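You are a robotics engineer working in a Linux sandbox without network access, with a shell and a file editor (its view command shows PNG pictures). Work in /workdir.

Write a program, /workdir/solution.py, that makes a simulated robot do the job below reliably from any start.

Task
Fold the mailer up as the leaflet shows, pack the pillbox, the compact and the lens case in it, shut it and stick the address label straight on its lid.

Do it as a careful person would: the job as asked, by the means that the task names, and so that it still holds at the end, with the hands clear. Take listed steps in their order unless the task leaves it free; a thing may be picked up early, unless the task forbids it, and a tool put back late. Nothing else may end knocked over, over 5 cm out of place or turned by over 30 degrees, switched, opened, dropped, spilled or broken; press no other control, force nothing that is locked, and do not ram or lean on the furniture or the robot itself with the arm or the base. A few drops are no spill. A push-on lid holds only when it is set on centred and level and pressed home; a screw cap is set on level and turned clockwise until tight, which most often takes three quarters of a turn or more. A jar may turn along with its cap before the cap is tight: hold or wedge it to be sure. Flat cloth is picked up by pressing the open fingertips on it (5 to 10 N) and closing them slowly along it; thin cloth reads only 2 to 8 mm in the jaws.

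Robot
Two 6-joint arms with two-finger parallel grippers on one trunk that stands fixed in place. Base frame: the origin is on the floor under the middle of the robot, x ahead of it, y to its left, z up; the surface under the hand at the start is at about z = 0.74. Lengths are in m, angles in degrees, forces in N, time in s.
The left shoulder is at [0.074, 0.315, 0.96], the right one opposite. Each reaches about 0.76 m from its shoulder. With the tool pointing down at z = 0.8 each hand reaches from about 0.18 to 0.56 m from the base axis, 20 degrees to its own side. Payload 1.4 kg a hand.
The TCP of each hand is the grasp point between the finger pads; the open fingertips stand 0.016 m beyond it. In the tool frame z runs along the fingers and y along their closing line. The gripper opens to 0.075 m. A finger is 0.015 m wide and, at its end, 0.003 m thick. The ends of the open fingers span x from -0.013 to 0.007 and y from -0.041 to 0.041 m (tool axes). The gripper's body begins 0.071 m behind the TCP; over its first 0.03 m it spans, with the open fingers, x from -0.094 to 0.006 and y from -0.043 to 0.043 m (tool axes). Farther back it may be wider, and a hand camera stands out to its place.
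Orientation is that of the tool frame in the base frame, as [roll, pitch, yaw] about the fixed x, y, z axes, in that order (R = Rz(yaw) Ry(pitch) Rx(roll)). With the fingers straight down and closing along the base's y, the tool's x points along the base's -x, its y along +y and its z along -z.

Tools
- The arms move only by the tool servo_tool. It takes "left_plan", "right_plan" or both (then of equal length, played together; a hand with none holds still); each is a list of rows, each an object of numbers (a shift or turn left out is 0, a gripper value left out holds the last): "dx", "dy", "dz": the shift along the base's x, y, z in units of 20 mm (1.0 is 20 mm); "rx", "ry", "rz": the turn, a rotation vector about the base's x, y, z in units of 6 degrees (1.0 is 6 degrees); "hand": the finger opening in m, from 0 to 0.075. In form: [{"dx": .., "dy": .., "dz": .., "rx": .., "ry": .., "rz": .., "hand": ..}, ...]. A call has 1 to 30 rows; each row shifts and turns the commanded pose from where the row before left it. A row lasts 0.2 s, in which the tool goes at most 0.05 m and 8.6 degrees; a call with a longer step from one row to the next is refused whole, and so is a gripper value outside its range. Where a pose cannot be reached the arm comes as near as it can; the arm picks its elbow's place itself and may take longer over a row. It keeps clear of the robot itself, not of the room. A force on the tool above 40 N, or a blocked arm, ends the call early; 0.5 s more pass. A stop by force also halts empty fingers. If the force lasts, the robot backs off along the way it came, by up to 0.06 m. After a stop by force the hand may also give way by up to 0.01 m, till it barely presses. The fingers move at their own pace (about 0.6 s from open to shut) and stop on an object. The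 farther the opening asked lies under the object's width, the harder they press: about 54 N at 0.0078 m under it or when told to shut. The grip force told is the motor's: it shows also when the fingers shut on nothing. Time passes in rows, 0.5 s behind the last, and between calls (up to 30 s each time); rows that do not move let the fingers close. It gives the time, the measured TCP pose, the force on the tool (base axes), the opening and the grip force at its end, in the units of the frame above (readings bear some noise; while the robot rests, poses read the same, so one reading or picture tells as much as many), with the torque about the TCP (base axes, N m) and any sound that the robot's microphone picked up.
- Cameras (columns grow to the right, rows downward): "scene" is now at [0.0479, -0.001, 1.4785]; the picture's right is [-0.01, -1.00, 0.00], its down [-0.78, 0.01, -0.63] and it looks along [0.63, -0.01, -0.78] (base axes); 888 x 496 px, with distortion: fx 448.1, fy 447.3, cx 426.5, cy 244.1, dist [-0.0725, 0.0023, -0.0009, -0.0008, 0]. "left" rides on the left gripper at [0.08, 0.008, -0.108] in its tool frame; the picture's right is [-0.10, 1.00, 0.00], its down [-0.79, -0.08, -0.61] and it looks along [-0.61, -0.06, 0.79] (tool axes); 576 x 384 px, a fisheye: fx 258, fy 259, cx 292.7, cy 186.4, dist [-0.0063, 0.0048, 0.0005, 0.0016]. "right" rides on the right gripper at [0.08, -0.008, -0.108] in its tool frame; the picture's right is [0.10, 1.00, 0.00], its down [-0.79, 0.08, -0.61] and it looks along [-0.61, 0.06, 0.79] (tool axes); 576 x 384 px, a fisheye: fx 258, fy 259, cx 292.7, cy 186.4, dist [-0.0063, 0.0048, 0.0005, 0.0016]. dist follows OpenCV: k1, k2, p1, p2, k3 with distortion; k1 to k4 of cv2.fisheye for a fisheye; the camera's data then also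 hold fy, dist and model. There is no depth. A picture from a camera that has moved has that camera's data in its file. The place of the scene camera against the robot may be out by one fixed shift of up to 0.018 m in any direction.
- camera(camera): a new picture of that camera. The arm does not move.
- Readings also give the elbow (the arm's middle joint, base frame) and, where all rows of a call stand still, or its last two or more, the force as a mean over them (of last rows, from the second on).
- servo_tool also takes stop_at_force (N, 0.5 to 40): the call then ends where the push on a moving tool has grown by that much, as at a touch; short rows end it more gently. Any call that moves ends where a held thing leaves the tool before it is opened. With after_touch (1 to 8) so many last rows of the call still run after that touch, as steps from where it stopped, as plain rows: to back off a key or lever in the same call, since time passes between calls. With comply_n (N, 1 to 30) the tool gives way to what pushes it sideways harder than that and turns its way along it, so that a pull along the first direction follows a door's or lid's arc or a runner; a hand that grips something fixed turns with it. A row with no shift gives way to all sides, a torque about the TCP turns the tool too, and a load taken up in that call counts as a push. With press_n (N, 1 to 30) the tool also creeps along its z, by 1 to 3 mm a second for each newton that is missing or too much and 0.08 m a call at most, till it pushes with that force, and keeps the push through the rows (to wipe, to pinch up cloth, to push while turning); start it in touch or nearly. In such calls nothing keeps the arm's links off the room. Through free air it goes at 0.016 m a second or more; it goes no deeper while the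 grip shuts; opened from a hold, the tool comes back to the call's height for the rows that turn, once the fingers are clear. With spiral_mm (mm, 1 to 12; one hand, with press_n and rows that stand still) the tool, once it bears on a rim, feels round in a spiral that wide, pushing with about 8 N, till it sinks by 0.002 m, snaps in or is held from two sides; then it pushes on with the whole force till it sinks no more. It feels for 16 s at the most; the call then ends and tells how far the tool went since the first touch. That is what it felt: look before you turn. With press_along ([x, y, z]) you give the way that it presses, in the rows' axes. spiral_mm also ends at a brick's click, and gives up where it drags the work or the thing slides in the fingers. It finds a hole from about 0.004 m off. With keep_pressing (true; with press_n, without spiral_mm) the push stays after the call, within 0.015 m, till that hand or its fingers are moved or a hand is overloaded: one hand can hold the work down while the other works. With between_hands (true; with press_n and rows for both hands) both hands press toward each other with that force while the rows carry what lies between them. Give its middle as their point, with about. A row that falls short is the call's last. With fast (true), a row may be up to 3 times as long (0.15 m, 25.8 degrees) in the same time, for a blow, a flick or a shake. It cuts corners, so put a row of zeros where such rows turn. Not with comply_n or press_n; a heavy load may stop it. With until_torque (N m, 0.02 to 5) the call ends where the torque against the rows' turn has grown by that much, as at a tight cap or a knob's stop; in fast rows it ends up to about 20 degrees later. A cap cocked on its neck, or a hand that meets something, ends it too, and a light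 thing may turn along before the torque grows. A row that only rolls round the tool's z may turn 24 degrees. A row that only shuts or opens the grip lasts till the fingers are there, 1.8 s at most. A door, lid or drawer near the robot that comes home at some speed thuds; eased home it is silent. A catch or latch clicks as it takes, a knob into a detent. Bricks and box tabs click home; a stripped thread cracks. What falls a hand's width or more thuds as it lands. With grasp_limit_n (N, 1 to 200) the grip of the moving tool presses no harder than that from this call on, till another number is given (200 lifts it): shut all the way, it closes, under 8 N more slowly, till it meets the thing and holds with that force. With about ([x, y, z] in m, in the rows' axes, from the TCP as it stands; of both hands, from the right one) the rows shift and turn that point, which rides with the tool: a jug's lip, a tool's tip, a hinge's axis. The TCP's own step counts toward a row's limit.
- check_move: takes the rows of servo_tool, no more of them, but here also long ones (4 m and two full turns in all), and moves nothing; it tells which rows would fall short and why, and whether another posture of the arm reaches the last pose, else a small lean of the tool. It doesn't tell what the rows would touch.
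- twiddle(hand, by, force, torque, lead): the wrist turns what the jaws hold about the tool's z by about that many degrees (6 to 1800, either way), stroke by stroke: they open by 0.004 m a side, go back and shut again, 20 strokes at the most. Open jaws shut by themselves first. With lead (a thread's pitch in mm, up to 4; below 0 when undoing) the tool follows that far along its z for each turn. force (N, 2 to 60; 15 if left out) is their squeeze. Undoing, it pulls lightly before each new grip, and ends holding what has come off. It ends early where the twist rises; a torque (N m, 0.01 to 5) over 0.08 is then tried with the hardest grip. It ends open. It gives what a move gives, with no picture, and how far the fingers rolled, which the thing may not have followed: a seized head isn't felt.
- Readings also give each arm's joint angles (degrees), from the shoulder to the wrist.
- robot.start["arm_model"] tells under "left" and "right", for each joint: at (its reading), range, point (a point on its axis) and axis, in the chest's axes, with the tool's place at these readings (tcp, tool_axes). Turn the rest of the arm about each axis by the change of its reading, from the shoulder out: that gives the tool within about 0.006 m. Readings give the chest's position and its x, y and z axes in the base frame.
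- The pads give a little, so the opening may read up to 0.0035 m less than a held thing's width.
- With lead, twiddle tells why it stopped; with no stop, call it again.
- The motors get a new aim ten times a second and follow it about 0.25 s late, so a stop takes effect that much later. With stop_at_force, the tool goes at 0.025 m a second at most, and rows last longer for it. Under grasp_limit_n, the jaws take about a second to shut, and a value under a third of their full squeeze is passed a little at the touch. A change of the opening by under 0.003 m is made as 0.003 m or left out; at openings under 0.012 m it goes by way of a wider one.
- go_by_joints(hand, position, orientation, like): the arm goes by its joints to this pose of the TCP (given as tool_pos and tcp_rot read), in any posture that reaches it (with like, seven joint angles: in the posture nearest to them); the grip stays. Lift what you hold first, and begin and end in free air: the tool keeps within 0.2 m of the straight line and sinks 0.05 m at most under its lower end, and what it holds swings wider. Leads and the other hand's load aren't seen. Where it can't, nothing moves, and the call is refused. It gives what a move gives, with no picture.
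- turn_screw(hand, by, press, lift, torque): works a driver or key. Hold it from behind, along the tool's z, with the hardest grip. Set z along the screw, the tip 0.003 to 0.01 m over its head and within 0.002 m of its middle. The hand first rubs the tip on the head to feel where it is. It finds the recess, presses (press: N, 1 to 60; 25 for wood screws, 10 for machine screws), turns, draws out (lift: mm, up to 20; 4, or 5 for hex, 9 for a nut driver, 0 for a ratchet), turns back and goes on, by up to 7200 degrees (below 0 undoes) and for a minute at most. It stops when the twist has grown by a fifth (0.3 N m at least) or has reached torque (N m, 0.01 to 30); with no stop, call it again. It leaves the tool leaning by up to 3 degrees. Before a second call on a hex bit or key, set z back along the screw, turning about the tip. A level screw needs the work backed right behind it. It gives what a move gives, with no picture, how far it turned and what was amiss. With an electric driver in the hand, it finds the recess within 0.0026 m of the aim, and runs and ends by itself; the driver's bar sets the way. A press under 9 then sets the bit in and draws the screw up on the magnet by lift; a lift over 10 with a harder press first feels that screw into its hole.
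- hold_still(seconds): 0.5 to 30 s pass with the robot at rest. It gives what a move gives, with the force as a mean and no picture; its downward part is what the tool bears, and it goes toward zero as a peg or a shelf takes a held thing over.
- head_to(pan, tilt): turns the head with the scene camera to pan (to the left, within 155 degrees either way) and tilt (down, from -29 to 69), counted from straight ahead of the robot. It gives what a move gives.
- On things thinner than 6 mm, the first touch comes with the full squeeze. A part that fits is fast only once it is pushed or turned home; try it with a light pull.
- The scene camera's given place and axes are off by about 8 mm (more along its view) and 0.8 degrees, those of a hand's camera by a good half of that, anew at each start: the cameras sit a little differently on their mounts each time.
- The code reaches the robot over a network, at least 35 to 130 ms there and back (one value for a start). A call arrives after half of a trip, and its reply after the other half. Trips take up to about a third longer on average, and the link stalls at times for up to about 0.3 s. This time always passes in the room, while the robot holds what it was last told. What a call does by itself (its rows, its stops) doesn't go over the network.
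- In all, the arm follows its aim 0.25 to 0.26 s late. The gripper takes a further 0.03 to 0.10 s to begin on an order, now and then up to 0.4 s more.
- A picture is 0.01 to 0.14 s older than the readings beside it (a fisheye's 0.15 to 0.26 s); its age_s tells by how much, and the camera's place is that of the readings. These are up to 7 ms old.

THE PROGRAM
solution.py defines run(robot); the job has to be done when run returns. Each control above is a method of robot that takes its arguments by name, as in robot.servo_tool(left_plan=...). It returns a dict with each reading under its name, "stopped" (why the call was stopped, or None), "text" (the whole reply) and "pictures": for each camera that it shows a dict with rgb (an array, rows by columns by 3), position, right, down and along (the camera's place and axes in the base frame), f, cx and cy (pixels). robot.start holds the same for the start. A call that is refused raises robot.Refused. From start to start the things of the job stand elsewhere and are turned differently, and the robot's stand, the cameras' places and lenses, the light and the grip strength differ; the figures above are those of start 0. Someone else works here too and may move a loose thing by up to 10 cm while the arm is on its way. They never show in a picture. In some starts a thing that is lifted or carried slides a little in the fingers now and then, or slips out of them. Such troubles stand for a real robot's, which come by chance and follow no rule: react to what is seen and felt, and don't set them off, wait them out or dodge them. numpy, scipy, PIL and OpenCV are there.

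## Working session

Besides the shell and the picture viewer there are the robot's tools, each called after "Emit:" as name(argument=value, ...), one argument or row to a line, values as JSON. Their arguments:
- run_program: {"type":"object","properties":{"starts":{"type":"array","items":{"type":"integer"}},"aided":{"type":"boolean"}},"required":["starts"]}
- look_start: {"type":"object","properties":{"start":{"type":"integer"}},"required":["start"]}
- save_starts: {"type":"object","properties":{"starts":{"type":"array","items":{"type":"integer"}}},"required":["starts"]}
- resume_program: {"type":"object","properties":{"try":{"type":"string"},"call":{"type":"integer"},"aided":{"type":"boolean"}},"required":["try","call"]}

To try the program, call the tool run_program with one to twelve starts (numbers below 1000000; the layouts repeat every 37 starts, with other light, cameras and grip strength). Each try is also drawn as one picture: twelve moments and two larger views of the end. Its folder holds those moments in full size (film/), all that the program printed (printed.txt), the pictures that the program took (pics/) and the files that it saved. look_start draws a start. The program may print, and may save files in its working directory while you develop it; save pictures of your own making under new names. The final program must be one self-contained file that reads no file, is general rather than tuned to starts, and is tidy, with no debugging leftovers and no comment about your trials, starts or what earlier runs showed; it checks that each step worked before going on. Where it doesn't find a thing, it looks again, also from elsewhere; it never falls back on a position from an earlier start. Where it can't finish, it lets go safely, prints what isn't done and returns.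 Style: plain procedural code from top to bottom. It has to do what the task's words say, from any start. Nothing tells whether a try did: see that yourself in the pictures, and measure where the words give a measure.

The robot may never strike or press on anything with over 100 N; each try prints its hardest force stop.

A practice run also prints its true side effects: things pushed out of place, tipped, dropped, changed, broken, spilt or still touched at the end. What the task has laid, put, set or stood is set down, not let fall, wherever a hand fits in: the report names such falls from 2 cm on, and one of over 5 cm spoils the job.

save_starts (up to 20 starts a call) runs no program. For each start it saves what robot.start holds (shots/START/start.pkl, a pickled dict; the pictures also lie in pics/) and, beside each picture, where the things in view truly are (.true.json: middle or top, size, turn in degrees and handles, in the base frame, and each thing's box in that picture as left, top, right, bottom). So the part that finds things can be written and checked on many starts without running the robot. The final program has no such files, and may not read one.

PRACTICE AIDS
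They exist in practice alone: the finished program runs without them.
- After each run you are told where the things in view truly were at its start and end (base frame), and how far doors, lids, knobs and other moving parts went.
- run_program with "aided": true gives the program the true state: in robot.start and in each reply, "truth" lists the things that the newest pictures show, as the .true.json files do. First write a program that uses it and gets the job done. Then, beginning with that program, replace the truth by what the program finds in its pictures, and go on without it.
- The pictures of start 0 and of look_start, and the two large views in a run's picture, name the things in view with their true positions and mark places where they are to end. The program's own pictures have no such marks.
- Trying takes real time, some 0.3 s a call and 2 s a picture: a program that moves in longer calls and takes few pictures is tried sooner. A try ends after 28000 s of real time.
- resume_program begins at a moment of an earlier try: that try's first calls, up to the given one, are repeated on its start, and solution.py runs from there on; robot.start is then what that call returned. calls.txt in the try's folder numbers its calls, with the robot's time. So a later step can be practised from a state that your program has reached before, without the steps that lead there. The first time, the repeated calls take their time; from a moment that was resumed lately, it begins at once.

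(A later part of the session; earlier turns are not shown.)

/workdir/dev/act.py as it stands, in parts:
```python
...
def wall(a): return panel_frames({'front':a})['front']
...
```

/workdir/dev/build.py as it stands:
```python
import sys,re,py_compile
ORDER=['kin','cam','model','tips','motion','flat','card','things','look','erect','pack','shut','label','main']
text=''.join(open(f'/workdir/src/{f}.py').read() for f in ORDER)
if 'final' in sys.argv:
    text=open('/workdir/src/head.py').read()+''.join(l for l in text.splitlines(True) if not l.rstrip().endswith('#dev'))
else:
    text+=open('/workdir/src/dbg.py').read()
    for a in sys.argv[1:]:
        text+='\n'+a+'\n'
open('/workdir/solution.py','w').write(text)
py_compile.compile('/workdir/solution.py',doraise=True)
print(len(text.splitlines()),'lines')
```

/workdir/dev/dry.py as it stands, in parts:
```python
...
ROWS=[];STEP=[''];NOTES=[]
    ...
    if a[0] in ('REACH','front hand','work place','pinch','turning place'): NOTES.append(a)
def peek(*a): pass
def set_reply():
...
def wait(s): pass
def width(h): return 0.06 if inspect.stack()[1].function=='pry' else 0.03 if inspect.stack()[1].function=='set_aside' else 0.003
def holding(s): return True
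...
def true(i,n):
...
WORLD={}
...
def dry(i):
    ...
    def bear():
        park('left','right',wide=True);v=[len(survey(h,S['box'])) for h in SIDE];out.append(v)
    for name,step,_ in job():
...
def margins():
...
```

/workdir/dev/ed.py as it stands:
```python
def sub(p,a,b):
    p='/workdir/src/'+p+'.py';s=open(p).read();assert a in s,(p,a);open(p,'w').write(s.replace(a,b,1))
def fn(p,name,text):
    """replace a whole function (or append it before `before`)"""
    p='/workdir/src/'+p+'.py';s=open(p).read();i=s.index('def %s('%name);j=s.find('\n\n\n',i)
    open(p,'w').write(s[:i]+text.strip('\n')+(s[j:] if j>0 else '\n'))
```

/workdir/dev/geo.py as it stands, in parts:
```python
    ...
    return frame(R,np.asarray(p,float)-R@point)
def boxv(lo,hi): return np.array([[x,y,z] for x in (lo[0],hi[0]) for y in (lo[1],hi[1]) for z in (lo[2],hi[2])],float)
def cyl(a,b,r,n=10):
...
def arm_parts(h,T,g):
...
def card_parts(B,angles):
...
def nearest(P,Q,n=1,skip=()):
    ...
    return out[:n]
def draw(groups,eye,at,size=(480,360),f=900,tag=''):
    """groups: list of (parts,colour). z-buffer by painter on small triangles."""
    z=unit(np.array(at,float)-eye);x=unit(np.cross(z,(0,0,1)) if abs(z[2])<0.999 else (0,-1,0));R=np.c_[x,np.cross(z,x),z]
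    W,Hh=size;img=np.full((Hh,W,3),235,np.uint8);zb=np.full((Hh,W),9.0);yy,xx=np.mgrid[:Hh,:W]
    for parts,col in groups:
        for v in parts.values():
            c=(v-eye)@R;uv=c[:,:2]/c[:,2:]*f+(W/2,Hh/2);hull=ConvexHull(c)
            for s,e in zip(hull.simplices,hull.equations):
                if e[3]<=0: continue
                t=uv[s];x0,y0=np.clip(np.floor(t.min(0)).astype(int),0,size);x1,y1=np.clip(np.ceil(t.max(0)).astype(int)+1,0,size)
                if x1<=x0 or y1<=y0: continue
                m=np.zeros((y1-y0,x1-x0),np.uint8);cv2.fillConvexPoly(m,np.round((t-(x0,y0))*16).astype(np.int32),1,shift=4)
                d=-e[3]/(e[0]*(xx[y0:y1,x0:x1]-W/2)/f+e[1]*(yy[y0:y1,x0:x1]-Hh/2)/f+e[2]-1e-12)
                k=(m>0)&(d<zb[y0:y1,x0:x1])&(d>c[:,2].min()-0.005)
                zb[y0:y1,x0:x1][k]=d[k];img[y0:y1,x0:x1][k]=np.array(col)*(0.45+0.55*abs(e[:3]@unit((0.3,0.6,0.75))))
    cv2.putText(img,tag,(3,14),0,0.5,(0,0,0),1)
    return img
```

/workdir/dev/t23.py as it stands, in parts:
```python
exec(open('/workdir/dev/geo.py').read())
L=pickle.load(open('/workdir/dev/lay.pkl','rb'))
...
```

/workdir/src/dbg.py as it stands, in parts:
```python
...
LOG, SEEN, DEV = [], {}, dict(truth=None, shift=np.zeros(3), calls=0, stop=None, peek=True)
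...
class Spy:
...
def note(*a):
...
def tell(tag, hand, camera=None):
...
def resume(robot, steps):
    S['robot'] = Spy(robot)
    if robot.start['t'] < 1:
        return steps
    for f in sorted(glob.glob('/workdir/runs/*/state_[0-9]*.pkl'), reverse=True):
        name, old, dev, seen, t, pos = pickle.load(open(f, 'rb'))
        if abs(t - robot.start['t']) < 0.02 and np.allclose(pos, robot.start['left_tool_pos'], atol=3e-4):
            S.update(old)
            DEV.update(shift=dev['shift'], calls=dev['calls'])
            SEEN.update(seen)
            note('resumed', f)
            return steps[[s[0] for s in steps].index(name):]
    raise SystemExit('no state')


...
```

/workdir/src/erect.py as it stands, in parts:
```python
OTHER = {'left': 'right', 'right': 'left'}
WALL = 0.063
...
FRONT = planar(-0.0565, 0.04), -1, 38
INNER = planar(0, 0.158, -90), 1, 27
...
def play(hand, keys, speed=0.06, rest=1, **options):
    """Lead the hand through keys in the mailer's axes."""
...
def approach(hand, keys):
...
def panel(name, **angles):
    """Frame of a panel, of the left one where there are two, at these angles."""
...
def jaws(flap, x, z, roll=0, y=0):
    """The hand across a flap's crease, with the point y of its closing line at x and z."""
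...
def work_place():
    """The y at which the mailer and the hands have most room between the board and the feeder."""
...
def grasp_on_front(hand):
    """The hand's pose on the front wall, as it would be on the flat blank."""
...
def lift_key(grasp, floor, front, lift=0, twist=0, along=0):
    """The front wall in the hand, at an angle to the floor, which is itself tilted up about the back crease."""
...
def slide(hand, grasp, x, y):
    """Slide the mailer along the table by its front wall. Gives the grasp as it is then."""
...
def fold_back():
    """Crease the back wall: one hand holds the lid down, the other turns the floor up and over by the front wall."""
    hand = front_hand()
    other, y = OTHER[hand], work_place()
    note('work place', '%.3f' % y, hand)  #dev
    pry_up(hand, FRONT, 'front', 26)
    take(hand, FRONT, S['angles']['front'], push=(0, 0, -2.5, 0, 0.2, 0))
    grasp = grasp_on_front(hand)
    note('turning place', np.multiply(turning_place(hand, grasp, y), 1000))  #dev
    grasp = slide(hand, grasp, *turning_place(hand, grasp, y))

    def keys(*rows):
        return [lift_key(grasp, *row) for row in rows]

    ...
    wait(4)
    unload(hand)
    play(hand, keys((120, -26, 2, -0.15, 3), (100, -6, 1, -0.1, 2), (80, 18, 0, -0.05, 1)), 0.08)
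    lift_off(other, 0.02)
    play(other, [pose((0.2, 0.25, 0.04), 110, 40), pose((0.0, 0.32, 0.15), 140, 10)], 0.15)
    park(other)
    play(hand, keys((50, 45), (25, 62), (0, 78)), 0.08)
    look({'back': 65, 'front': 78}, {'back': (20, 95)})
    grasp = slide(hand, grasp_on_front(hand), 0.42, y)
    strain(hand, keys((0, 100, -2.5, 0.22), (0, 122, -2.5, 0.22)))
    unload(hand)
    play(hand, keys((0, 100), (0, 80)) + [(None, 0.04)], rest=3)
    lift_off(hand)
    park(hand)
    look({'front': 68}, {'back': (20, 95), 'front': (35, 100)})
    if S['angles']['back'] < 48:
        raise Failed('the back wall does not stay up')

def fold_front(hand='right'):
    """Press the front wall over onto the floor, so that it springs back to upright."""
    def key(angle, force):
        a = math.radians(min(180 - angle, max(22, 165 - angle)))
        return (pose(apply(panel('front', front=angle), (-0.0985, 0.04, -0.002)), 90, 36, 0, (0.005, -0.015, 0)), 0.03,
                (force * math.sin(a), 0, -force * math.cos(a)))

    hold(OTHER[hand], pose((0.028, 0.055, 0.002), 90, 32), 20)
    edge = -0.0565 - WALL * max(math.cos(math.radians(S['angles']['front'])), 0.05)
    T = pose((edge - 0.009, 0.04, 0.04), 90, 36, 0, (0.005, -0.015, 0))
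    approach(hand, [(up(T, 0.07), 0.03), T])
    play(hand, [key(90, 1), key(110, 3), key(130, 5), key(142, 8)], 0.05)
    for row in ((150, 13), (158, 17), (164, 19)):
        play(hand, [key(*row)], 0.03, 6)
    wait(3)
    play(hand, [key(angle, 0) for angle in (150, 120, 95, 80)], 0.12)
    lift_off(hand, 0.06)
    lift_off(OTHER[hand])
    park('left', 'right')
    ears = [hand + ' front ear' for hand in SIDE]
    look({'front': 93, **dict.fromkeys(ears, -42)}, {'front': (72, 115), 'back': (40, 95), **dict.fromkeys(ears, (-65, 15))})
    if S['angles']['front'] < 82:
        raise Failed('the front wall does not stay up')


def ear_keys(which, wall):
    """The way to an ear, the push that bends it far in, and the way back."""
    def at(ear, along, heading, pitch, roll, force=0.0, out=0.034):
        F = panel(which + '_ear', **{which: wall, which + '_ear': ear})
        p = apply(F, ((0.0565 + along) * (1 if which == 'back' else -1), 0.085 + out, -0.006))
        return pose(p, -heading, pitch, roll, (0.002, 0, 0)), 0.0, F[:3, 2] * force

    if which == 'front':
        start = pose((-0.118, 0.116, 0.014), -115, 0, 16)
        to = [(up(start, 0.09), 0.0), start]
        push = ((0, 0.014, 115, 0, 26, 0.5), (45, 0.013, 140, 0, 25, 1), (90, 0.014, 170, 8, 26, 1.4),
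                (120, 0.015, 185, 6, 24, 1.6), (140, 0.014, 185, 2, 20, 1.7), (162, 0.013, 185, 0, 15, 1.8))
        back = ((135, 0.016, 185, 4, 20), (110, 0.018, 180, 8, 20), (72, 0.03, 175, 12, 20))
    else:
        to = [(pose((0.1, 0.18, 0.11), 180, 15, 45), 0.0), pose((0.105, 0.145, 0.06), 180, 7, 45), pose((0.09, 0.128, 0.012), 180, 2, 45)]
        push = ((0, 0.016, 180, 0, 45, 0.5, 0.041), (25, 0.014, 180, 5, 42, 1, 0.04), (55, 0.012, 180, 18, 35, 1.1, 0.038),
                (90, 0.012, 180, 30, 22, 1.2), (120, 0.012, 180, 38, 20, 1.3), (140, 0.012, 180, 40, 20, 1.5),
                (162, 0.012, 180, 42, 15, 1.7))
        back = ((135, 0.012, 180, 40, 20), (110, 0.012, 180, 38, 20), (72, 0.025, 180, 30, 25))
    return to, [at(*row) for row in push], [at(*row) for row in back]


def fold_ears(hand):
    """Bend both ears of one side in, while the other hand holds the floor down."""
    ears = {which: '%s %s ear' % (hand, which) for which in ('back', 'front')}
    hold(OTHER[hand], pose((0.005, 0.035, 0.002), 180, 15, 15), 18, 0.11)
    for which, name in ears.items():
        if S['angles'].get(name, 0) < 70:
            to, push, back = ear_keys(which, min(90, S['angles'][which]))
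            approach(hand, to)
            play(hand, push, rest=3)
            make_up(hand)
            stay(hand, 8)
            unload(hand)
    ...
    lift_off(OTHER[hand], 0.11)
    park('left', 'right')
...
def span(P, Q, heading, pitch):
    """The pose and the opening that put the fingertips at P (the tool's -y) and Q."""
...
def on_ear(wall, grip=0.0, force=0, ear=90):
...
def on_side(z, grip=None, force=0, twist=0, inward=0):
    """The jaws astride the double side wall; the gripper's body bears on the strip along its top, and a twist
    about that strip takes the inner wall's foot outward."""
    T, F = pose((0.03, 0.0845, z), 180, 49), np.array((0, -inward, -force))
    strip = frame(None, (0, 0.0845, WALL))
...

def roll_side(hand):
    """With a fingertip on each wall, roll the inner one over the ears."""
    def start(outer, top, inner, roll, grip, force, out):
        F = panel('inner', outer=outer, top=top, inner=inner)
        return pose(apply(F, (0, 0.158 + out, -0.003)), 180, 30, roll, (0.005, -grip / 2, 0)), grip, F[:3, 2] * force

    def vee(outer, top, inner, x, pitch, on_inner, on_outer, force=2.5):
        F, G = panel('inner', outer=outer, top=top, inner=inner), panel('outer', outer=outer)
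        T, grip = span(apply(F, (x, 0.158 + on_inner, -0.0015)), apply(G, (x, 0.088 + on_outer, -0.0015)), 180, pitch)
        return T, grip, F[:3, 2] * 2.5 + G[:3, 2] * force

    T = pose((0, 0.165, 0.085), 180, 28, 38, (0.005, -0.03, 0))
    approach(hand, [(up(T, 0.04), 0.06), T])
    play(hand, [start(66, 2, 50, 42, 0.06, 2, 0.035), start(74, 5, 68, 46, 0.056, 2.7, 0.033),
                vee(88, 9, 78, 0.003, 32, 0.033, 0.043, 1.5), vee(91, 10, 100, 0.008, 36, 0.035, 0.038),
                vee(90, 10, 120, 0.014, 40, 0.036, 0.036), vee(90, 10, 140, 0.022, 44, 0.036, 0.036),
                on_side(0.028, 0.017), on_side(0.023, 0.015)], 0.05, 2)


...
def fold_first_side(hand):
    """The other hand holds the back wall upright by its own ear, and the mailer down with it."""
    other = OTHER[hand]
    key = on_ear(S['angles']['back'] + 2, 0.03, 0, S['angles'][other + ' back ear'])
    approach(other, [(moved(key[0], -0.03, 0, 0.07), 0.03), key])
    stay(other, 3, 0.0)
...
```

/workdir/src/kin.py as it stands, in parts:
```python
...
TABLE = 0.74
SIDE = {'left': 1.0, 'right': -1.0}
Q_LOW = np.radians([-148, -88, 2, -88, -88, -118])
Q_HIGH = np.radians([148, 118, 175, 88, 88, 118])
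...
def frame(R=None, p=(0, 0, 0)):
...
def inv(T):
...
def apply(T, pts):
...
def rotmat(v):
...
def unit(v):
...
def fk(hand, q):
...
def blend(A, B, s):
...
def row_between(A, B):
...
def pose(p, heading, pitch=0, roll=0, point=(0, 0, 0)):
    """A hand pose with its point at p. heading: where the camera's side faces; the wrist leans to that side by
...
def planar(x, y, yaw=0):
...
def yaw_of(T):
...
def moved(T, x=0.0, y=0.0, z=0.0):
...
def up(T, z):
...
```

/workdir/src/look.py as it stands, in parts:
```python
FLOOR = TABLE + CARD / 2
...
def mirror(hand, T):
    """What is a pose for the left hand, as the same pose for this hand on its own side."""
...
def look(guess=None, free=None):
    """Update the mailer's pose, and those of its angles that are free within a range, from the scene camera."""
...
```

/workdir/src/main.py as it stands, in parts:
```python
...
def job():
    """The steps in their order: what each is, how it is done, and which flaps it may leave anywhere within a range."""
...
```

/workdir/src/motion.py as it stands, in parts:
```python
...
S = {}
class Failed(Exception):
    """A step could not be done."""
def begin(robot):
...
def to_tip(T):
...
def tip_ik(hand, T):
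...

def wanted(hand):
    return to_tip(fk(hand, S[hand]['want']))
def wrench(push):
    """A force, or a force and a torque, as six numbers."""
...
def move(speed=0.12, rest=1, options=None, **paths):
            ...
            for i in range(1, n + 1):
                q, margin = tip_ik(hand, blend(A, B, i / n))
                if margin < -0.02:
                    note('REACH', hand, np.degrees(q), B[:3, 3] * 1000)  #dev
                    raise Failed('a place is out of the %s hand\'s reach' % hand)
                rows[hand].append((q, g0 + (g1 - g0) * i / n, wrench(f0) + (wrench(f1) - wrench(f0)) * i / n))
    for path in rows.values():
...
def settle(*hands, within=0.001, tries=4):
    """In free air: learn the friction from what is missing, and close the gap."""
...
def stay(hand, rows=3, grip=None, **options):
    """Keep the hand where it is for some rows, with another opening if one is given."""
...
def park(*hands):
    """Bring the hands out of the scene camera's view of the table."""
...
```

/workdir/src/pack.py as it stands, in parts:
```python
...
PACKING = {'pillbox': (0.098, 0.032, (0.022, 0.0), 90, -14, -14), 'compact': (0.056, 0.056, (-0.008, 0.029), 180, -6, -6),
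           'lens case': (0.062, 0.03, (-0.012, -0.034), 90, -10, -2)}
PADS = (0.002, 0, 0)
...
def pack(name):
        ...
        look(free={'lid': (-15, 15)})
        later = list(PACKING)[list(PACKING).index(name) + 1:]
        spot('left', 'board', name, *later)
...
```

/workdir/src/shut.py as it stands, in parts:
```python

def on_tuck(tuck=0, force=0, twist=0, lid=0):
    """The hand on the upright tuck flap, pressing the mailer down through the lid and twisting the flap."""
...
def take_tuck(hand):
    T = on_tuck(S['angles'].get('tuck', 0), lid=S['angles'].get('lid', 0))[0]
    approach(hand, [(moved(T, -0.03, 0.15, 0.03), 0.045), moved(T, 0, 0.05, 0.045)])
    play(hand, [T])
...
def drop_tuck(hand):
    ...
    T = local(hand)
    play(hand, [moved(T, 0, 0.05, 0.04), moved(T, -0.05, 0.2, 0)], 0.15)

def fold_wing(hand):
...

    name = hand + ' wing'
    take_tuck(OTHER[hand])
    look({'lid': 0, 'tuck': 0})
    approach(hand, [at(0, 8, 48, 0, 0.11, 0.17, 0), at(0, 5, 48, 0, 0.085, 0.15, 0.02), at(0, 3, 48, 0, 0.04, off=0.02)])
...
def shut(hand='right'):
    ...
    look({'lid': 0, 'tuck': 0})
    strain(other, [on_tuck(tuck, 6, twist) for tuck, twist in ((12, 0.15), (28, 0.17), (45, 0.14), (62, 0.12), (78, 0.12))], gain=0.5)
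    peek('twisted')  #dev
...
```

```bash
cd /workdir && python3 - <<'E'
exec(open('/workdir/dev/ed.py').read())
sub('erect',"T, F = pose((0.03, 0.0845, z), 180, 49)","T, F = pose((0.042, 0.0845, z), 180, 49)")
fn('erect','roll_side','''
def roll_side(hand):
    """With a fingertip on each wall, roll the inner one over the ears."""
    def start(outer, top, inner, roll, grip, force, out):
        F = panel('inner', outer=outer, top=top, inner=inner)
        return pose(apply(F, (0.036, 0.158 + out, -0.003)), 180, 47, roll, (0.005, -grip / 2, 0)), grip, F[:3, 2] * force

    def vee(outer, top, inner, on_inner, on_outer, force=2.5):
        F, G = panel('inner', outer=outer, top=top, inner=inner), panel('outer', outer=outer)
        T, grip = span(apply(F, (0.036, 0.158 + on_inner, -0.0015)), apply(G, (0.036, 0.088 + on_outer, -0.0015)), 180, 47)
        return T, grip, F[:3, 2] * 2.5 + G[:3, 2] * force

    T = pose((0.036, 0.165, 0.085), 180, 47, 38, (0.005, -0.03, 0))
    approach(hand, [(moved(T, -0.02, 0, 0.04), 0.06), T])
    play(hand, [start(66, 2, 50, 42, 0.06, 2, 0.035), start(74, 5, 68, 46, 0.056, 2.7, 0.033),
                vee(88, 9, 78, 0.033, 0.043, 1.5), vee(91, 10, 100, 0.035, 0.038), vee(90, 10, 120, 0.036, 0.036),
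                vee(90, 10, 140, 0.036, 0.036), on_side(0.028, 0.017), on_side(0.023, 0.015)], 0.05, 2)
''')
E
sed -i "s/^def peek(\*a): pass/def peek(*a): pass\ndef tell(*a): pass/; s/park('left','right',wide=True)/park('left','right')/" dev/dry.py
python3 - <<'E'
import re
s=open('/workdir/dev/dry.py').read()
s=s.replace("def width(h): return 0.06 if inspect.stack()[1].function=='pry' else 0.03 if inspect.stack()[1].function=='set_aside' else 0.003",
"def width(h): return {'pry':0.06,'set_aside':0.03,'narrow':0.0105,'fold_second_side':0.009}.get(inspect.stack()[1].function,0.003)")
open('/workdir/dev/dry.py','w').write(s)
E
cat > dev/reach.py <<'E'
__name__='x'
exec(open('/workdir/dev/dry.py').read())
def run_steps(x,y,yaw,first='lifting the right side',skip=('packing',)):
    start(0);ROWS.clear()
    S.update(box=up(planar(x,y,yaw),FLOOR),angles={'back':62,'front':90},place=(x,y))
    for n in ('board','label',*PACKING): WORLD[n]=true(0,n)
    park('left','right');on=False;fail={}
    for name,step,_ in job():
        on|=name==first
        if not on or name.startswith(skip): continue
        STEP[0]=name
        try: step()
        except Failed as e:
            fail[name]=-1
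            for h in SIDE: S[h]['want']=tip_ik(h,pose((0.3,0.4*SIDE[h],1.03),180,25))[0]
    return {**margins(),**fail}
if len(sys.argv)>1 and sys.argv[1]=='map':
  for x in (0.37,0.39,0.41,0.43,0.45,0.47):
    W={}
    for y in (-0.07,0,0.07):
        for yaw in (-6,6):
            for k,v in run_steps(x,y,yaw).items(): W[k]=min(W.get(k,9),v)
    if x==0.37: print([k for k in W])
    print(x,['%.2f'%v for v in W.values()])
E
python3 dev/reach.py map
```

```text
Traceback (most recent call last):
  File "/workdir/dev/reach.py", line 22, in <module>
    for k,v in run_steps(x,y,yaw).items(): W[k]=min(W.get(k,9),v)
               ~~~~~~~~~^^^^^^^^^
  File "/workdir/dev/reach.py", line 12, in run_steps
    try: step()
         ~~~~^^
  File "/workdir/src/erect.py", line 414, in fold_first_side
    key = on_ear(S['angles']['back'] + 2, 0.03, 0, S['angles'][other + ' back ear'])
                                                   ~~~~~~~~~~~^^^^^^^^^^^^^^^^^^^^^
KeyError: 'left back ear'
```

```bash
cd /workdir && sed -i "s/angles={'back':62,'front':90}/angles={'back':62,'front':90}/; s/            fail\[name\]=-1/            fail[name]=-1\n            if 'ears' in name: S['angles'].update({name.split()[2]+' '+w+' ear':88 for w in ('back','front')})/" dev/reach.py && python3 dev/reach.py map
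```

```text
['', 'lifting the right side', 'lifting the left side', 'folding the left ears in', 'folding the right ears in', 'locking the right side wall', 'locking the left side wall', 'folding the left wing in', 'folding the right wing in', 'shutting the lid', 'sticking the label on']
0.37 ['0.17', '0.34', '0.34', '-1.00', '-1.00', '0.17', '0.17', '0.01', '0.01', '-1.00', '0.17']
0.39 ['0.17', '0.34', '0.34', '-1.00', '-1.00', '0.25', '0.25', '-1.00', '-1.00', '-1.00']
0.41 ['0.17', '0.34', '0.34', '-0.00', '-0.00', '0.32', '0.32', '-1.00', '-1.00', '-1.00']
0.43 ['0.17', '0.34', '0.34', '0.05', '0.05', '0.34', '0.34', '-1.00', '-1.00', '-1.00']
0.45 ['0.17', '0.34', '0.34', '-1.00', '-1.00', '0.06', '0.34', '-1.00', '-1.00', '-1.00']
0.47 ['0.17', '0.34', '0.34', '-1.00', '-1.00', '0.34', '-1.00', '-1.00', '-1.00', '-1.00']
```

```bash
cd /workdir && cat >> dev/reach.py <<'E'
def detail(x,y,yaw,first='lifting the right side',skip=('packing',)):
    """worst row per step, without failing"""
    global tip_ik
    real=tip_ik
    tip_ik=lambda h,T:(real(h,T)[0],max(real(h,T)[1],0) if inspect.stack()[1].function=='move' else real(h,T)[1])
    run_steps(x,y,yaw,first,skip);tip_ik=real
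    W={}
    for name,hands,moving,B,A in ROWS:
        for h in moving:
            q=hands[h][0];m=np.r_[np.minimum(q-Q_LOW,Q_HIGH-q),q[2]-0.44]
            if m.min()<W.get(name,(9,))[0]:
                T=mirror(h,inv(B)@to_tip(fk(h,q)))
                W[name]=(m.min(),h,int(m.argmin())+1,np.degrees(q),T[:3,3]*1000,(x,y,yaw))
    return W
if len(sys.argv)>1 and sys.argv[1]=='detail':
  for x in map(float,sys.argv[2:]):
    W={}
    for y in (-0.07,0,0.07):
        for yaw in (-6,6):
            for k,v in detail(x,y,yaw).items():
                if v[0]<W.get(k,(9,))[0]: W[k]=v
    print(x)
    for k,v in W.items():
        if v[0]<0.1 and not ('right' in k and 'left' not in k and ('ear' in k or 'wing' in k)): print('  ',k,'%.2f'%v[0],*v[1:])
E
python3 dev/reach.py detail 0.38 0.40 0.42 0.44 0.46
```

```text
0.38
   folding the left ears in -0.09 left 6 [ -53.     2.   133.1   31.6   -8.9 -123. ] [-118.  116.  104.] (0.38, -0.07, 6)
   folding the left wing in -0.01 right 4 [  -4.2   25.6   74.2   88.7  -39.2 -103.3] [ 26.5 178.5 232.8] (0.38, -0.07, 6)
   shutting the lid -0.07 left 3 [-39.    3.1 179.1 -82.9  -4.3  81.5] [-18.1  67.  188.4] (0.38, 0.07, 6)
0.4
   folding the left ears in -0.03 left 6 [ -49.7    4.5  130.5   31.2   -8.1 -119.7] [-118.  116.  104.] (0.4, -0.07, 6)
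   folding the left wing in -0.05 right 4 [  -4.    30.7   66.6   91.   -39.3 -103. ] [ 26.5 178.5 232.8] (0.4, -0.07, 6)
   shutting the lid -0.05 left 4 [  4.   30.7  66.6  91.   39.3 103. ] [ 26.5 178.5 232.8] (0.4, 0.07, -6)
0.42
   folding the left ears in 0.02 left 6 [ -46.6    7.1  127.5   31.1   -7.3 -116.7] [-118.  116.  104.] (0.42, -0.07, 6)
   folding the left wing in -0.20 right 7 [ 26.4  58.8  13.8  91.2 -37.1 -64.1] [ 55.4  78.9 247.1] (0.42, 0.07, 6)
   shutting the lid -0.20 left 7 [-26.4  58.8  13.8  91.2  37.1  64.1] [ 55.4  78.9 247.1] (0.42, -0.07, -6)
0.44
   folding the left ears in -0.20 left 7 [ 3.4 84.8 13.8 81.  45.4  6.3] [104.  144.8  59.9] (0.44, 0.07, -6)
   folding the left wing in -0.20 right 7 [ 17.7  58.6  13.8  97.9 -39.  -74.8] [ 54.1  79.  246.3] (0.44, 0, 6)
   shutting the lid -0.20 left 7 [-22.9  59.4  13.8  93.1  38.   68.4] [ 44.6 104.8 241.3] (0.44, -0.07, -6)
0.46
   sticking the label on 0.09 right 7 [ 57.   64.3  30.5  72.2  44.4 -28.1] [ -0.2  18.  178.8] (0.46, 0.07, -6)
   folding the left ears in -0.20 left 7 [-11.   85.1  13.8  66.5  43.5 -13.8] [ 93.  146.1  59. ] (0.46, -0.07, -6)
   locking the right side wall -0.20 left 7 [-32.1  81.2  13.8  77.   -4.  -25.9] [33.8 87.9 37.6] (0.46, -0.07, -6)
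   folding the left wing in -0.37 right 4 [  2.9  59.5  13.8 109.3 -39.9 -94. ] [ 38.9 128.3 238.7] (0.46, -0.07, 6)
   shutting the lid -0.37 left 4 [ -2.9  59.5  13.8 109.3  39.9  94. ] [ 38.9 128.3 238.7] (0.46, 0.07, -6)
```

```bash
cd /workdir && cat > /tmp/t.py <<'E'
exec(open('/workdir/dev/sl.py').read())
def worst(Ts,xs):
    out=[]
    for x in xs:
        out.append(min(tip_ik('left',up(planar(x,y,yaw),FLOOR)@T)[1] for T in Ts for y in (-0.07,0,0.07) for yaw in (-6,6)))
    return ['%.2f'%v for v in out]
xs=(0.38,0.40,0.42,0.44,0.46)
for pitch in (40,48,55,62):
  for roll in (0,-8,8):
    T=pose((0.0565,0.03,0.2015),90,pitch,roll,PADS)
    print(pitch,roll,worst([T],xs),worst([moved(T,0,0.07,0.005)],xs),worst([moved(T,-0.03,0.12,0.005)],xs),T[:3,2])
E
python3 /tmp/t.py
```

```text
40 0 ['0.41', '0.35', '0.14', '-0.41', '-0.81'] ['0.24', '0.19', '0.12', '0.03', '-0.50'] ['0.17', '0.13', '0.08', '0.02', '-0.06'] [ 0.  -0.6 -0.8]
40 -8 ['0.62', '0.58', '0.53', '0.36', '0.05'] ['0.45', '0.41', '0.36', '0.31', '0.24'] ['0.35', '0.33', '0.29', '0.25', '0.20'] [ 0.1 -0.6 -0.8]
40 8 ['0.18', '-0.29', '-0.68', '-1.10', '-1.53'] ['0.02', '-0.06', '-0.37', '-0.79', '-1.23'] ['-0.02', '-0.08', '-0.15', '-0.26', '-0.46'] [-0.1 -0.6 -0.8]
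48 0 ['0.46', '0.40', '0.34', '0.18', '-0.39'] ['0.23', '0.17', '0.11', '0.02', '-0.14'] ['0.11', '0.07', '0.03', '-0.04', '-0.12'] [ 0.  -0.7 -0.7]
48 -8 ['0.67', '0.63', '0.57', '0.51', '0.36'] ['0.43', '0.39', '0.35', '0.29', '0.22'] ['0.23', '0.24', '0.23', '0.19', '0.13'] [ 0.1 -0.7 -0.7]
48 8 ['0.25', '0.17', '-0.21', '-0.62', '-1.06'] ['0.02', '-0.06', '-0.17', '-0.44', '-0.88'] ['-0.06', '-0.12', '-0.19', '-0.30', '-0.51'] [-0.1 -0.7 -0.7]
55 0 ['0.50', '0.44', '0.38', '0.30', '0.15'] ['0.20', '0.14', '0.08', '-0.01', '-0.15'] ['0.04', '0.00', '-0.05', '-0.11', '-0.20'] [ 0.  -0.8 -0.6]
55 -8 ['0.60', '0.60', '0.59', '0.54', '0.47'] ['0.36', '0.35', '0.30', '0.25', '0.17'] ['0.11', '0.12', '0.13', '0.10', '0.04'] [ 0.1 -0.8 -0.6]
55 8 ['0.29', '0.22', '0.13', '-0.20', '-0.64'] ['-0.00', '-0.08', '-0.18', '-0.43', '-0.67'] ['-0.12', '-0.18', '-0.25', '-0.36', '-0.56'] [-0.1 -0.8 -0.6]
62 0 ['0.46', '0.46', '0.40', '0.32', '0.22'] ['0.13', '0.08', '0.01', '-0.08', '-0.23'] ['-0.07', '-0.11', '-0.16', '-0.23', '-0.33'] [ 0.  -0.9 -0.5]
62 -8 ['0.47', '0.47', '0.46', '0.46', '0.46'] ['0.24', '0.24', '0.23', '0.16', '0.09'] ['-0.06', '-0.04', '-0.03', '-0.04', '-0.10'] [ 0.1 -0.9 -0.5]
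62 8 ['0.33', '0.25', '0.17', '0.06', '-0.18'] ['-0.05', '-0.12', '-0.22', '-0.46', '-0.64'] ['-0.21', '-0.26', '-0.34', '-0.45', '-0.64'] [-0.1 -0.9 -0.5]
```

```bash
cd /workdir && python3 - <<'E'
exec(open('/workdir/dev/ed.py').read())
sub('motion','''def wanted(hand):''','''def angles_for(hand, T):
    """Joint angles for a fingertip pose; where that is only just within reach or not quite, the hand leans a little."""
    def leant(turn):
        return frame(rotmat(turn) @ T[:3, :3], T[:3, 3])

    for _ in range(30):
        q, margin = tip_ik(hand, T)
        if margin > 0.04:
            return q
        T = leant(0.008 * unit([tip_ik(hand, leant(axis))[1] - margin + 1e-9 for axis in 0.002 * np.eye(3)]))
    if margin < -0.02:
        note('REACH', hand, np.degrees(q), T[:3, 3] * 1000)  #dev
        raise Failed('a place is out of the %s hand\\'s reach' % hand)
    return q


def wanted(hand):''')
sub('motion','''                q, margin = tip_ik(hand, blend(A, B, i / n))
                if margin < -0.02:
                    note('REACH', hand, np.degrees(q), B[:3, 3] * 1000)  #dev
                    raise Failed('a place is out of the %s hand\\'s reach' % hand)
                rows[hand].append((q, g0 + (g1 - g0) * i / n, wrench(f0) + (wrench(f1) - wrench(f0)) * i / n))''','''                s = i / n
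                rows[hand].append((angles_for(hand, blend(A, B, s)), g0 + (g1 - g0) * s, wrench(f0) * (1 - s) + wrench(f1) * s))''')
sub('shut','def on_tuck(tuck=0,','def on_tuck(tuck=8,')
sub('shut','''    T = on_tuck(S['angles'].get('tuck', 0), lid=S['angles'].get('lid', 0))[0]
    approach(hand, [(moved(T, -0.03, 0.15, 0.03), 0.045), moved(T, 0, 0.05, 0.045)])''','''    T = on_tuck(max(S['angles'].get('tuck', 0), 8), lid=S['angles'].get('lid', 0))[0]
    approach(hand, [(moved(T, -0.03, 0.15, 0.02), 0.045), moved(T, 0, 0.07, 0.015)])''')
sub('shut','''[moved(T, 0, 0.05, 0.04), moved(T, -0.05, 0.2, 0)]''','''[moved(T, 0, 0.07, 0.015), moved(T, -0.05, 0.2, 0)]''')
sub('shut','((12, 0.15), (28, 0.17)','((16, 0.15), (30, 0.17)')
sub('erect',"start = pose((-0.118, 0.116, 0.014), -115, 0, 16)\n        to = [(up(start, 0.09), 0.0), start]","to = [(pose((-0.118, 0.116, 0.1), -125, 0, 16), 0.0), pose((-0.118, 0.116, 0.014), -115, 0, 16)]")
sub('erect','''def fold_front(''','''def put_back():
    """Where the mailer has strayed from the work place, slide it back by its front wall."""
    goal = up(planar(*S['place']), FLOOR)
    off = inv(goal) @ S['box']
    if np.linalg.norm(off[:2, 3]) < 0.018 and abs(yaw_of(off)) < 5:
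        return
    note('put back', off[:2, 3] * 1000, yaw_of(off))  #dev
    hand = 'left' if S['box'][1, 3] > 0 else 'right'
    T = lift_key(pose((-0.1, 0.04, 0), 90, FRONT[2], -90), 0, min(S['angles']['front'], 88))[0]
    approach(hand, [(moved(T, -0.02, 0, 0.09), 0.03), up(T, 0.035)])
    play(hand, [T, (None, 0.0)], rest=4, grasp_limit_n=200)
    if not 0.0008 < width(hand) < 0.006:
        raise Failed('the front wall was missed')
    S['box'] = goal
    play(hand, [T], 0.08)
    settle(hand, tries=2)
    stay(hand, 3, 0.03)
    play(hand, [up(T, 0.035), moved(T, -0.02, 0, 0.09)], 0.12)
    park(hand)
    look()


def fold_front(''')
sub('erect',"""    other, y = OTHER[hand], work_place()
""","""    other, y = OTHER[hand], work_place()
    S['place'] = 0.42, y
""")
sub('erect',"grasp = slide(hand, grasp_on_front(hand), 0.42, y)","grasp = slide(hand, grasp_on_front(hand), *S['place'])")
sub('erect',"""    ears = {which: '%s %s ear' % (hand, which) for which in ('back', 'front')}
""","""    ears = {which: '%s %s ear' % (hand, which) for which in ('back', 'front')}
    put_back()
""")
sub('erect',"""    other = OTHER[hand]
    key = on_ear(""","""    other = OTHER[hand]
    put_back()
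    key = on_ear(""")
sub('erect',"""    other = OTHER[hand]
    T = pose((0.02, 0.0845, 0.028), 180, 35)
""","""    other, T = OTHER[hand], pose((0.03, 0.0845, 0.028), 180, 42)
    put_back()
""")
sub('pack',"""        later = list(PACKING)""","""        put_back()
        later = list(PACKING)""")
sub('shut',"""    name = hand + ' wing'
""","""    name = hand + ' wing'
    put_back()
""")
sub('shut',"""    other = OTHER[hand]
    take_tuck(other)""","""    other = OTHER[hand]
    put_back()
    take_tuck(other)""")
sub('erect',"on_side(0.023, 0.015)], 0.05, 2)\n","on_side(0.023, 0.015)], 0.05, 2)\n    tell('astride', hand)  #dev\n")
sub('dbg',"            S.update(old)\n","            S.update(old)\n            S.setdefault('place', (0.42, work_place()) if 'label' in S else None)\n")
E
cat > dev/clear.py <<'E'
# clearances along a dry run
import sys;sys.argv=sys.argv[:1]+['-']+sys.argv[1:]
exec(open('/workdir/dev/reach.py').read())
g=open('/workdir/dev/geo.py').read()
from scipy.spatial import ConvexHull
exec(g[g.index('def boxv'):g.index('def draw')])
def check(step,panels,every=2,lim=6,angles={}):
    for k,(name,hands,moving,B,A) in enumerate(ROWS):
        if name!=step or k%every: continue
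        P={h:arm_parts(h,to_tip(fk(h,hands[h][0])),hands[h][1])[0] for h in SIDE}
        C={n:v for n,v in card_parts(B,{**A,**angles}).items() if any(n.endswith(p) for p in panels)}
        C['table']=boxv((0.17,-1,0.70),(1,1,TABLE))
        for h in moving:
            a=nearest(P[h],C);b=nearest(P[h],P[OTHER[h]])
            if a[0][0]<lim or b[0][0]<3*lim: print(k,h,mirror(h,inv(B)@to_tip(fk(h,hands[h][0])))[:3,3]*1000,a,b)
E
cat > /tmp/t.py <<'E'
exec(open('/workdir/dev/clear.py').read())
print(run_steps(0.42,0,0))
check('locking the left side wall',['back','lid','wing','front'],3,8)
E
python3 /tmp/t.py; python3 dev/reach.py map
```

```text
{'': np.float64(0.16917127102963936), 'lifting the right side': np.float64(0.3350015340821686), 'lifting the left side': np.float64(0.3350015340821686), 'folding the left ears in': np.float64(0.3350015340821666), 'folding the right ears in': np.float64(0.3350015340821666), 'locking the right side wall': np.float64(0.3350015340821675), 'locking the left side wall': np.float64(0.33500153408216726), 'folding the left wing in': np.float64(0.33500153408216726), 'folding the right wing in': np.float64(0.33500153408216726), 'shutting the lid': np.float64(0.19634572396766248), 'sticking the label on': np.float64(0.16725272101388144)}
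969 left [  4.5 185.9  24.8] [(7.2, 'f-3', 'left wing')] [(139.0, 'm5', 'm5')]
972 left [  4.5 175.8  30.8] [(7.3, 'f-4', 'left wing')] [(126.7, 'm5', 'm5')]
975 left [  4.5 158.5  38.7] [(7.6, 'f-3', 'left wing')] [(106.6, 'm5', 'm5')]
978 left [  4.5 159.5  39.3] [(7.3, 'f-3', 'left wing')] [(107.8, 'm5', 'm5')]
990 left [  4.5  89.3 105.7] [(26.1, 'f-3', 'lid')] [(15.1, 'm5', 'm5')]
1044 left [41.4 83.1 31.3] [(12.4, 'f-0', 'back')] [(23.1, 'm5', 'm5')]
1047 left [42.  84.5 23. ] [(11.6, 'f-0', 'back')] [(19.5, 'm5', 'm5')]
1050 left [42.  84.5 23. ] [(11.6, 'f-0', 'back')] [(19.5, 'm5', 'm5')]
1053 left [42.  84.5 19. ] [(0.0, 'f-0', 'table')] [(20.5, 'm5', 'm5')]
1056 left [42.  84.6 14. ] [(0.0, 'f+0', 'table')] [(22.2, 'm5', 'm5')]
1059 left [42.  84.8 11. ] [(0.0, 'cam', 'table')] [(23.4, 'm5', 'm5')]
1062 left [42.  84.8 11. ] [(0.0, 'cam', 'table')] [(23.4, 'm5', 'm5')]
1065 left [42.  84.8 11. ] [(0.0, 'cam', 'table')] [(23.4, 'm5', 'm5')]
1068 left [42.  85.4 11. ] [(0.0, 'f+0', 'table')] [(22.3, 'm5', 'm5')]
1071 left [42.  85.4 11. ] [(0.0, 'f+0', 'table')] [(22.3, 'm5', 'm5')]
1074 left [42.  85.4 11. ] [(0.0, 'f+0', 'table')] [(22.3, 'm5', 'm5')]
1077 left [42.  84.8 13. ] [(0.0, 'f+0', 'table')] [(22.4, 'm5', 'm5')]
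1080 left [42.  84.8 11. ] [(0.0, 'cam', 'table')] [(23.4, 'm5', 'm5')]
1083 left [42.  84.8 11. ] [(0.0, 'cam', 'table')] [(23.4, 'm5', 'm5')]
1086 left [42.  85.1 12. ] [(0.0, 'f+0', 'table')] [(22.3, 'm5', 'm5')]
1089 left [42.  85.4 11. ] [(0.0, 'f+0', 'table')] [(22.3, 'm5', 'm5')]
1092 left [42.  85.4 11. ] [(0.0, 'f+0', 'table')] [(22.3, 'm5', 'm5')]
1095 left [42.  85.4 11. ] [(0.0, 'f+0', 'table')] [(22.3, 'm5', 'm5')]
1098 left [42.  84.5 13. ] [(0.0, 'f+0', 'table')] [(22.9, 'm5', 'm5')]
1101 left [42.  84.5 19.7] [(0.0, 'f-0', 'table')] [(20.3, 'm5', 'm5')]
1104 left [42.  84.5 23. ] [(11.6, 'f-0', 'back')] [(19.5, 'm5', 'm5')]
1107 left [42.  84.5 23. ] [(11.6, 'f-0', 'back')] [(19.5, 'm5', 'm5')]
1110 left [42.  84.5 23. ] [(11.6, 'f-0', 'back')] [(19.5, 'm5', 'm5')]
1113 left [42.  84.5 15. ] [(0.0, 'f+0', 'table')] [(22.0, 'm5', 'm5')]
1116 left [42.  84.8 11. ] [(0.0, 'cam', 'table')] [(23.4, 'm5', 'm5')]
1119 left [42.  84.8 11. ] [(0.0, 'cam', 'table')] [(23.4, 'm5', 'm5')]
1122 left [42.  84.8 11. ] [(0.0, 'cam', 'table')] [(23.4, 'm5', 'm5')]
1125 left [42.  85.4 13. ] [(0.0, 'f+0', 'table')] [(21.3, 'm5', 'm5')]
1128 left [42.  85.4 11. ] [(0.0, 'f+0', 'table')] [(22.3, 'm5', 'm5')]
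1131 left [42.  85.4 11. ] [(0.0, 'f+0', 'table')] [(22.3, 'm5', 'm5')]
1134 left [42.  85.1 12. ] [(0.0, 'f+0', 'table')] [(22.3, 'm5', 'm5')]
1137 left [42.  84.8 11. ] [(0.0, 'cam', 'table')] [(23.4, 'm5', 'm5')]
1140 left [42.  84.8 11. ] [(0.0, 'cam', 'table')] [(23.4, 'm5', 'm5')]
1143 left [42.  84.8 11. ] [(0.0, 'cam', 'table')] [(23.4, 'm5', 'm5')]
1146 left [42.  85.4 11. ] [(0.0, 'f+0', 'table')] [(22.3, 'm5', 'm5')]
1149 left [42.  85.4 11. ] [(0.0, 'f+0', 'table')] [(22.3, 'm5', 'm5')]
1152 left [42.  85.4 11. ] [(0.0, 'f+0', 'table')] [(22.3, 'm5', 'm5')]
1155 left [42.  84.5 13. ] [(0.0, 'f+0', 'table')] [(22.9, 'm5', 'm5')]
1158 left [42.  84.5 16.3] [(0.0, 'f+0', 'table')] [(21.5, 'm5', 'm5')]
1161 left [42.  84.5 23. ] [(11.6, 'f-0', 'back')] [(19.5, 'm5', 'm5')]
1164 left [42.  84.5 23. ] [(11.6, 'f-0', 'back')] [(19.5, 'm5', 'm5')]
1167 left [42.  84.5 23. ] [(11.6, 'f-0', 'back')] [(19.5, 'm5', 'm5')]
1170 left [42.  84.5 15. ] [(0.0, 'f+0', 'table')] [(22.0, 'm5', 'm5')]
1173 left [42.  84.8 13. ] [(0.0, 'f+0', 'table')] [(22.4, 'm5', 'm5')]
1176 left [42.  84.8 11. ] [(0.0, 'cam', 'table')] [(23.4, 'm5', 'm5')]
1179 left [42.  84.8 11. ] [(0.0, 'cam', 'table')] [(23.4, 'm5', 'm5')]
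1182 left [42.  85.1 12. ] [(0.0, 'f+0', 'table')] [(22.3, 'm5', 'm5')]
1185 left [42.  85.4 11. ] [(0.0, 'f+0', 'table')] [(22.3, 'm5', 'm5')]
1188 left [42.  85.4 11. ] [(0.0, 'f+0', 'table')] [(22.3, 'm5', 'm5')]
1191 left [42.  85.4 11. ] [(0.0, 'f+0', 'table')] [(22.3, 'm5', 'm5')]
1194 left [42.  84.8 11. ] [(0.0, 'cam', 'table')] [(23.4, 'm5', 'm5')]
1197 left [42.  84.8 11. ] [(0.0, 'cam', 'table')] [(23.4, 'm5', 'm5')]
1200 left [42.  84.8 11. ] [(0.0, 'cam', 'table')] [(23.4, 'm5', 'm5')]
1203 left [42.  85.4 13. ] [(0.0, 'f+0', 'table')] [(21.3, 'm5', 'm5')]
1206 left [42.  85.4 11. ] [(0.0, 'f+0', 'table')] [(22.3, 'm5', 'm5')]
1209 left [42.  85.4 11. ] [(0.0, 'f+0', 'table')] [(22.3, 'm5', 'm5')]
1212 left [42. 85. 12.] [(0.0, 'f+0', 'table')] [(22.6, 'm5', 'm5')]
1215 left [42.  84.5 13. ] [(0.0, 'f+0', 'table')] [(22.9, 'm5', 'm5')]
1218 left [42.  84.5 23. ] [(11.6, 'f-0', 'back')] [(19.5, 'm5', 'm5')]
1221 left [42.  84.5 23. ] [(11.6, 'f-0', 'back')] [(19.5, 'm5', 'm5')]
1224 left [42.  84.5 23. ] [(11.6, 'f-0', 'back')] [(19.5, 'm5', 'm5')]
1227 left [42.  84.5 19. ] [(0.0, 'f-0', 'table')] [(20.5, 'm5', 'm5')]
1230 left [42.  84.5 13. ] [(0.0, 'f+0', 'table')] [(22.9, 'm5', 'm5')]
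1233 left [42.  84.5 11. ] [(0.0, 'cam', 'table')] [(23.9, 'm5', 'm5')]
1236 left [42.  84.5 11. ] [(0.0, 'cam', 'table')] [(23.9, 'm5', 'm5')]
1239 left [42.  84.5 11. ] [(0.0, 'cam', 'table')] [(23.9, 'm5', 'm5')]
1242 left [42.  84.5 11. ] [(0.0, 'cam', 'table')] [(23.9, 'm5', 'm5')]
1245 left [42.  84.5 11. ] [(0.0, 'cam', 'table')] [(23.9, 'm5', 'm5')]
1248 left [42.  84.5 11. ] [(0.0, 'cam', 'table')] [(23.9, 'm5', 'm5')]
1251 left [42.  84.5 11. ] [(0.0, 'cam', 'table')] [(23.9, 'm5', 'm5')]
1254 left [42.  84.5 13. ] [(0.0, 'f+0', 'table')] [(22.9, 'm5', 'm5')]
1257 left [42.  84.5 23. ] [(11.6, 'f-0', 'back')] [(19.5, 'm5', 'm5')]
1260 left [42.  84.5 23. ] [(11.8, 'f-0', 'back')] [(19.5, 'm5', 'm5')]
1263 left [38.7 84.5 36.5] [(15.3, 'f-0', 'back')] [(20.7, 'm5', 'm5')]
['', 'lifting the right side', 'lifting the left side', 'folding the left ears in', 'folding the right ears in', 'locking the right side wall', 'locking the left side wall', 'folding the left wing in', 'folding the right wing in', 'shutting the lid', 'sticking the label on']
0.37 ['0.17', '0.34', '0.34', '0.08', '0.08', '0.29', '0.29', '0.13', '0.13', '0.04', '0.17']
0.39 ['0.17', '0.34', '0.34', '0.13', '0.13', '0.34', '0.34', '0.15', '0.15', '0.04']
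0.41 ['0.17', '0.34', '0.34', '0.18', '0.18', '0.34', '0.34', '0.17', '0.17', '0.04']
0.43 ['0.17', '0.34', '0.34', '0.23', '0.23', '0.34', '0.34', '0.19', '0.19', '0.09']
0.45 ['0.17', '0.34', '0.34', '0.27', '0.27', '0.27', '0.34', '0.17', '0.17', '0.08']
0.47 ['0.17', '0.34', '0.34', '0.05', '0.06', '0.07', '0.34', '0.05', '0.05', '0.04']
```

```bash
cd /workdir && cat >> dev/clear.py <<'E'
def arms(step,every=3):
    best=(999,)
    for k,(name,hands,moving,B,A) in enumerate(ROWS):
        if name!=step or k%every: continue
        if np.linalg.norm(fk('left',hands['left'][0])[:3,3]-fk('right',hands['right'][0])[:3,3])>0.35: continue
        P={h:arm_parts(h,to_tip(fk(h,hands[h][0])),hands[h][1])[0] for h in SIDE}
        b=nearest(P['left'],P['right'])[0]
        if b[0]<best[0]: best=(*b,moving,mirror(moving[0],inv(B)@to_tip(fk(moving[0],hands[moving[0]][0])))[:3,3]*1000)
    return best
E
sed -i "/C\['table'\]/d" dev/clear.py
cat > /tmp/t.py <<'E'
exec(open('/workdir/dev/clear.py').read())
src=inspect.getsource(fold_second_side)
for hold_ in ('(0.02, 0.0845, 0.028), 180, 35','(0.03, 0.0845, 0.028), 180, 42','(0.03, 0.0845, 0.028), 180, 30','(0.03, 0.0845, 0.028), 180, 36, 5'):
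    exec(src.replace('(0.03, 0.0845, 0.028), 180, 42',hold_))
    for y in (-0.07,0,0.07):
        run_steps(0.42,y,0);print(hold_,y,arms('locking the left side wall',6))
for y in (-0.07,0,0.07):
    run_steps(0.42,y,0)
    for s in ('locking the right side wall','folding the left wing in','shutting the lid'): print(y,s,arms(s,6))
E
python3 /tmp/t.py
```

```text
(0.02, 0.0845, 0.028), 180, 35 -0.07 (0.0, 'm5', 'm5', ('left',), array([  4.5,  80.3, 107.9]))
(0.02, 0.0845, 0.028), 180, 35 0 (4.2, 'm5', 'm5', ('left',), array([  4.5,  89.3, 105.7]))
(0.02, 0.0845, 0.028), 180, 35 0.07 (0.0, 'm5', 'm5', ('left',), array([  4.5,  80.3, 107.9]))
(0.03, 0.0845, 0.028), 180, 42 -0.07 (0.0, 'm5', 'm5', ('left',), array([  4.5,  80.3, 107.9]))
(0.03, 0.0845, 0.028), 180, 42 0 (15.1, 'm5', 'm5', ('left',), array([  4.5,  89.3, 105.7]))
(0.03, 0.0845, 0.028), 180, 42 0.07 (3.8, 'rail', 'm5', ('left',), array([  4.5,  80.3, 107.9]))
(0.03, 0.0845, 0.028), 180, 30 -0.07 (0.0, 'm5', 'l4', ('left',), array([  4.5,  80.3, 107.9]))
(0.03, 0.0845, 0.028), 180, 30 0 (0.0, 'm5', 'm5', ('left',), array([  4.5,  89.3, 105.7]))
(0.03, 0.0845, 0.028), 180, 30 0.07 (0.0, 'm5', 'm5', ('left',), array([  4.5,  80.3, 107.9]))
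(0.03, 0.0845, 0.028), 180, 36, 5 -0.07 (0.0, 'm5', 'm5', ('left',), array([  4.5,  80.3, 107.9]))
(0.03, 0.0845, 0.028), 180, 36, 5 0 (14.4, 'm5', 'm5', ('left',), array([  4.5,  89.3, 105.7]))
(0.03, 0.0845, 0.028), 180, 36, 5 0.07 (11.8, 'm5', 'm5', ('left',), array([  4.5,  80.3, 107.9]))
-0.07 locking the right side wall (0.0, 'm5', 'rail', ('right',), array([  4.5,  80.3, 107.9]))
-0.07 folding the left wing in (25.7, 'm5', 'rail', ('left',), array([ 40.5,  43.1, 126.3]))
-0.07 shutting the lid (39.7, 'f+0', 'f+0', ('left',), array([ 26.9,  28.5, 178.8]))
0 locking the right side wall (18.6, 'm5', 'm5', ('left',), array([ -7.5,  85. , 106. ]))
0 folding the left wing in (31.8, 'm5', 'f+4', ('left',), array([ 40.5,  43.1, 126.3]))
0 shutting the lid (39.7, 'f+0', 'f+0', ('right',), array([ 37.2,  14.1, 185.2]))
0.07 locking the right side wall (0.0, 'm5', 'm5', ('right',), array([  4.5,  80.3, 107.9]))
0.07 folding the left wing in (42.1, 'm5', 'f+3', ('left',), array([ 40.5,  43.1, 126.3]))
0.07 shutting the lid (39.7, 'f+0', 'f+0', ('right',), array([ 37.2,  14.1, 185.2]))
```

```bash
cd /workdir && cat > /tmp/probe.py <<'E'
def run(robot):
    begin(robot); S['robot']=Spy(robot)
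    park('left','right')
    def rk(outer,slant):
        return panel('inner', outer=outer, inner=slant - outer) @ inv(panel('inner', inner=90)) @ jaws(INNER, 0, WALL - 0.026)
    def test(B,holder,work,shift):
        plans={}
        for hand,T in (('right',holder),('left',moved(work,0,-shift,0))):
            G=B@mirror(hand,T)
            aims=[S[hand]['aim']]+[fk(hand,tip_ik(hand,P)[0]) for P in (moved(G,0,0.08*SIDE[hand],0.03),G)]
            plans[hand+'_plan']=[dict(row_between(A,C),hand=0.01) for A,C in zip(aims,aims[1:])]
        return robot.check_move(**plans)['text']
    first=True
    for y in (-0.07,0,0.07):
        B=up(planar(0.42,y,0),FLOOR+0.05)
        for hn,holder in (('h35',pose((0.02,0.0845,0.028),180,35)),('h42',pose((0.03,0.0845,0.028),180,42)),('h55',pose((0.03,0.0845,0.03),180,55)),('ear',on_ear(90)[0])):
            out=[]
            for wn,work in (('r105',rk(88,105)),('r97',rk(86,97)),('side',on_side(0.023)[0]),('tw',on_side(0.016,None,0,0.6)[0])):
                ok=None
                for shift in (-0.02,-0.01,0,0.01,0.02,0.03,0.045,0.06):
                    t=test(B,holder,work,shift)
                    bad='short by' in t
                    if first or (bad and DEV.get('sh') is None):
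                        note(t[:500]); first=False
                        if bad: DEV['sh']=1
                    if bad: break
                    ok=shift
                out.append('%s %s'%(wn,ok))
            note(y,hn,out)
E
python3 dev/build.py "$(cat /tmp/probe.py)"; python3 - <<'E'
__name__='x'
exec(open('/workdir/dev/dry.py').read())
o=[]
for i in range(37):
    for n in ('board','label'): S[n]=true(i,n)
    o.append(round(work_place()*1000))
print(o)
E
```

```text
2053 lines
[20, -70, 5, 20, -70, -50, 70, 0, 55, -40, -25, 0, -20, 65, 15, 0, -40, 0, 0, -70, -65, 0, -20, 0, -70, -70, 55, 15, 25, 30, 0, 45, -45, 60, 0, 5, 0]
```

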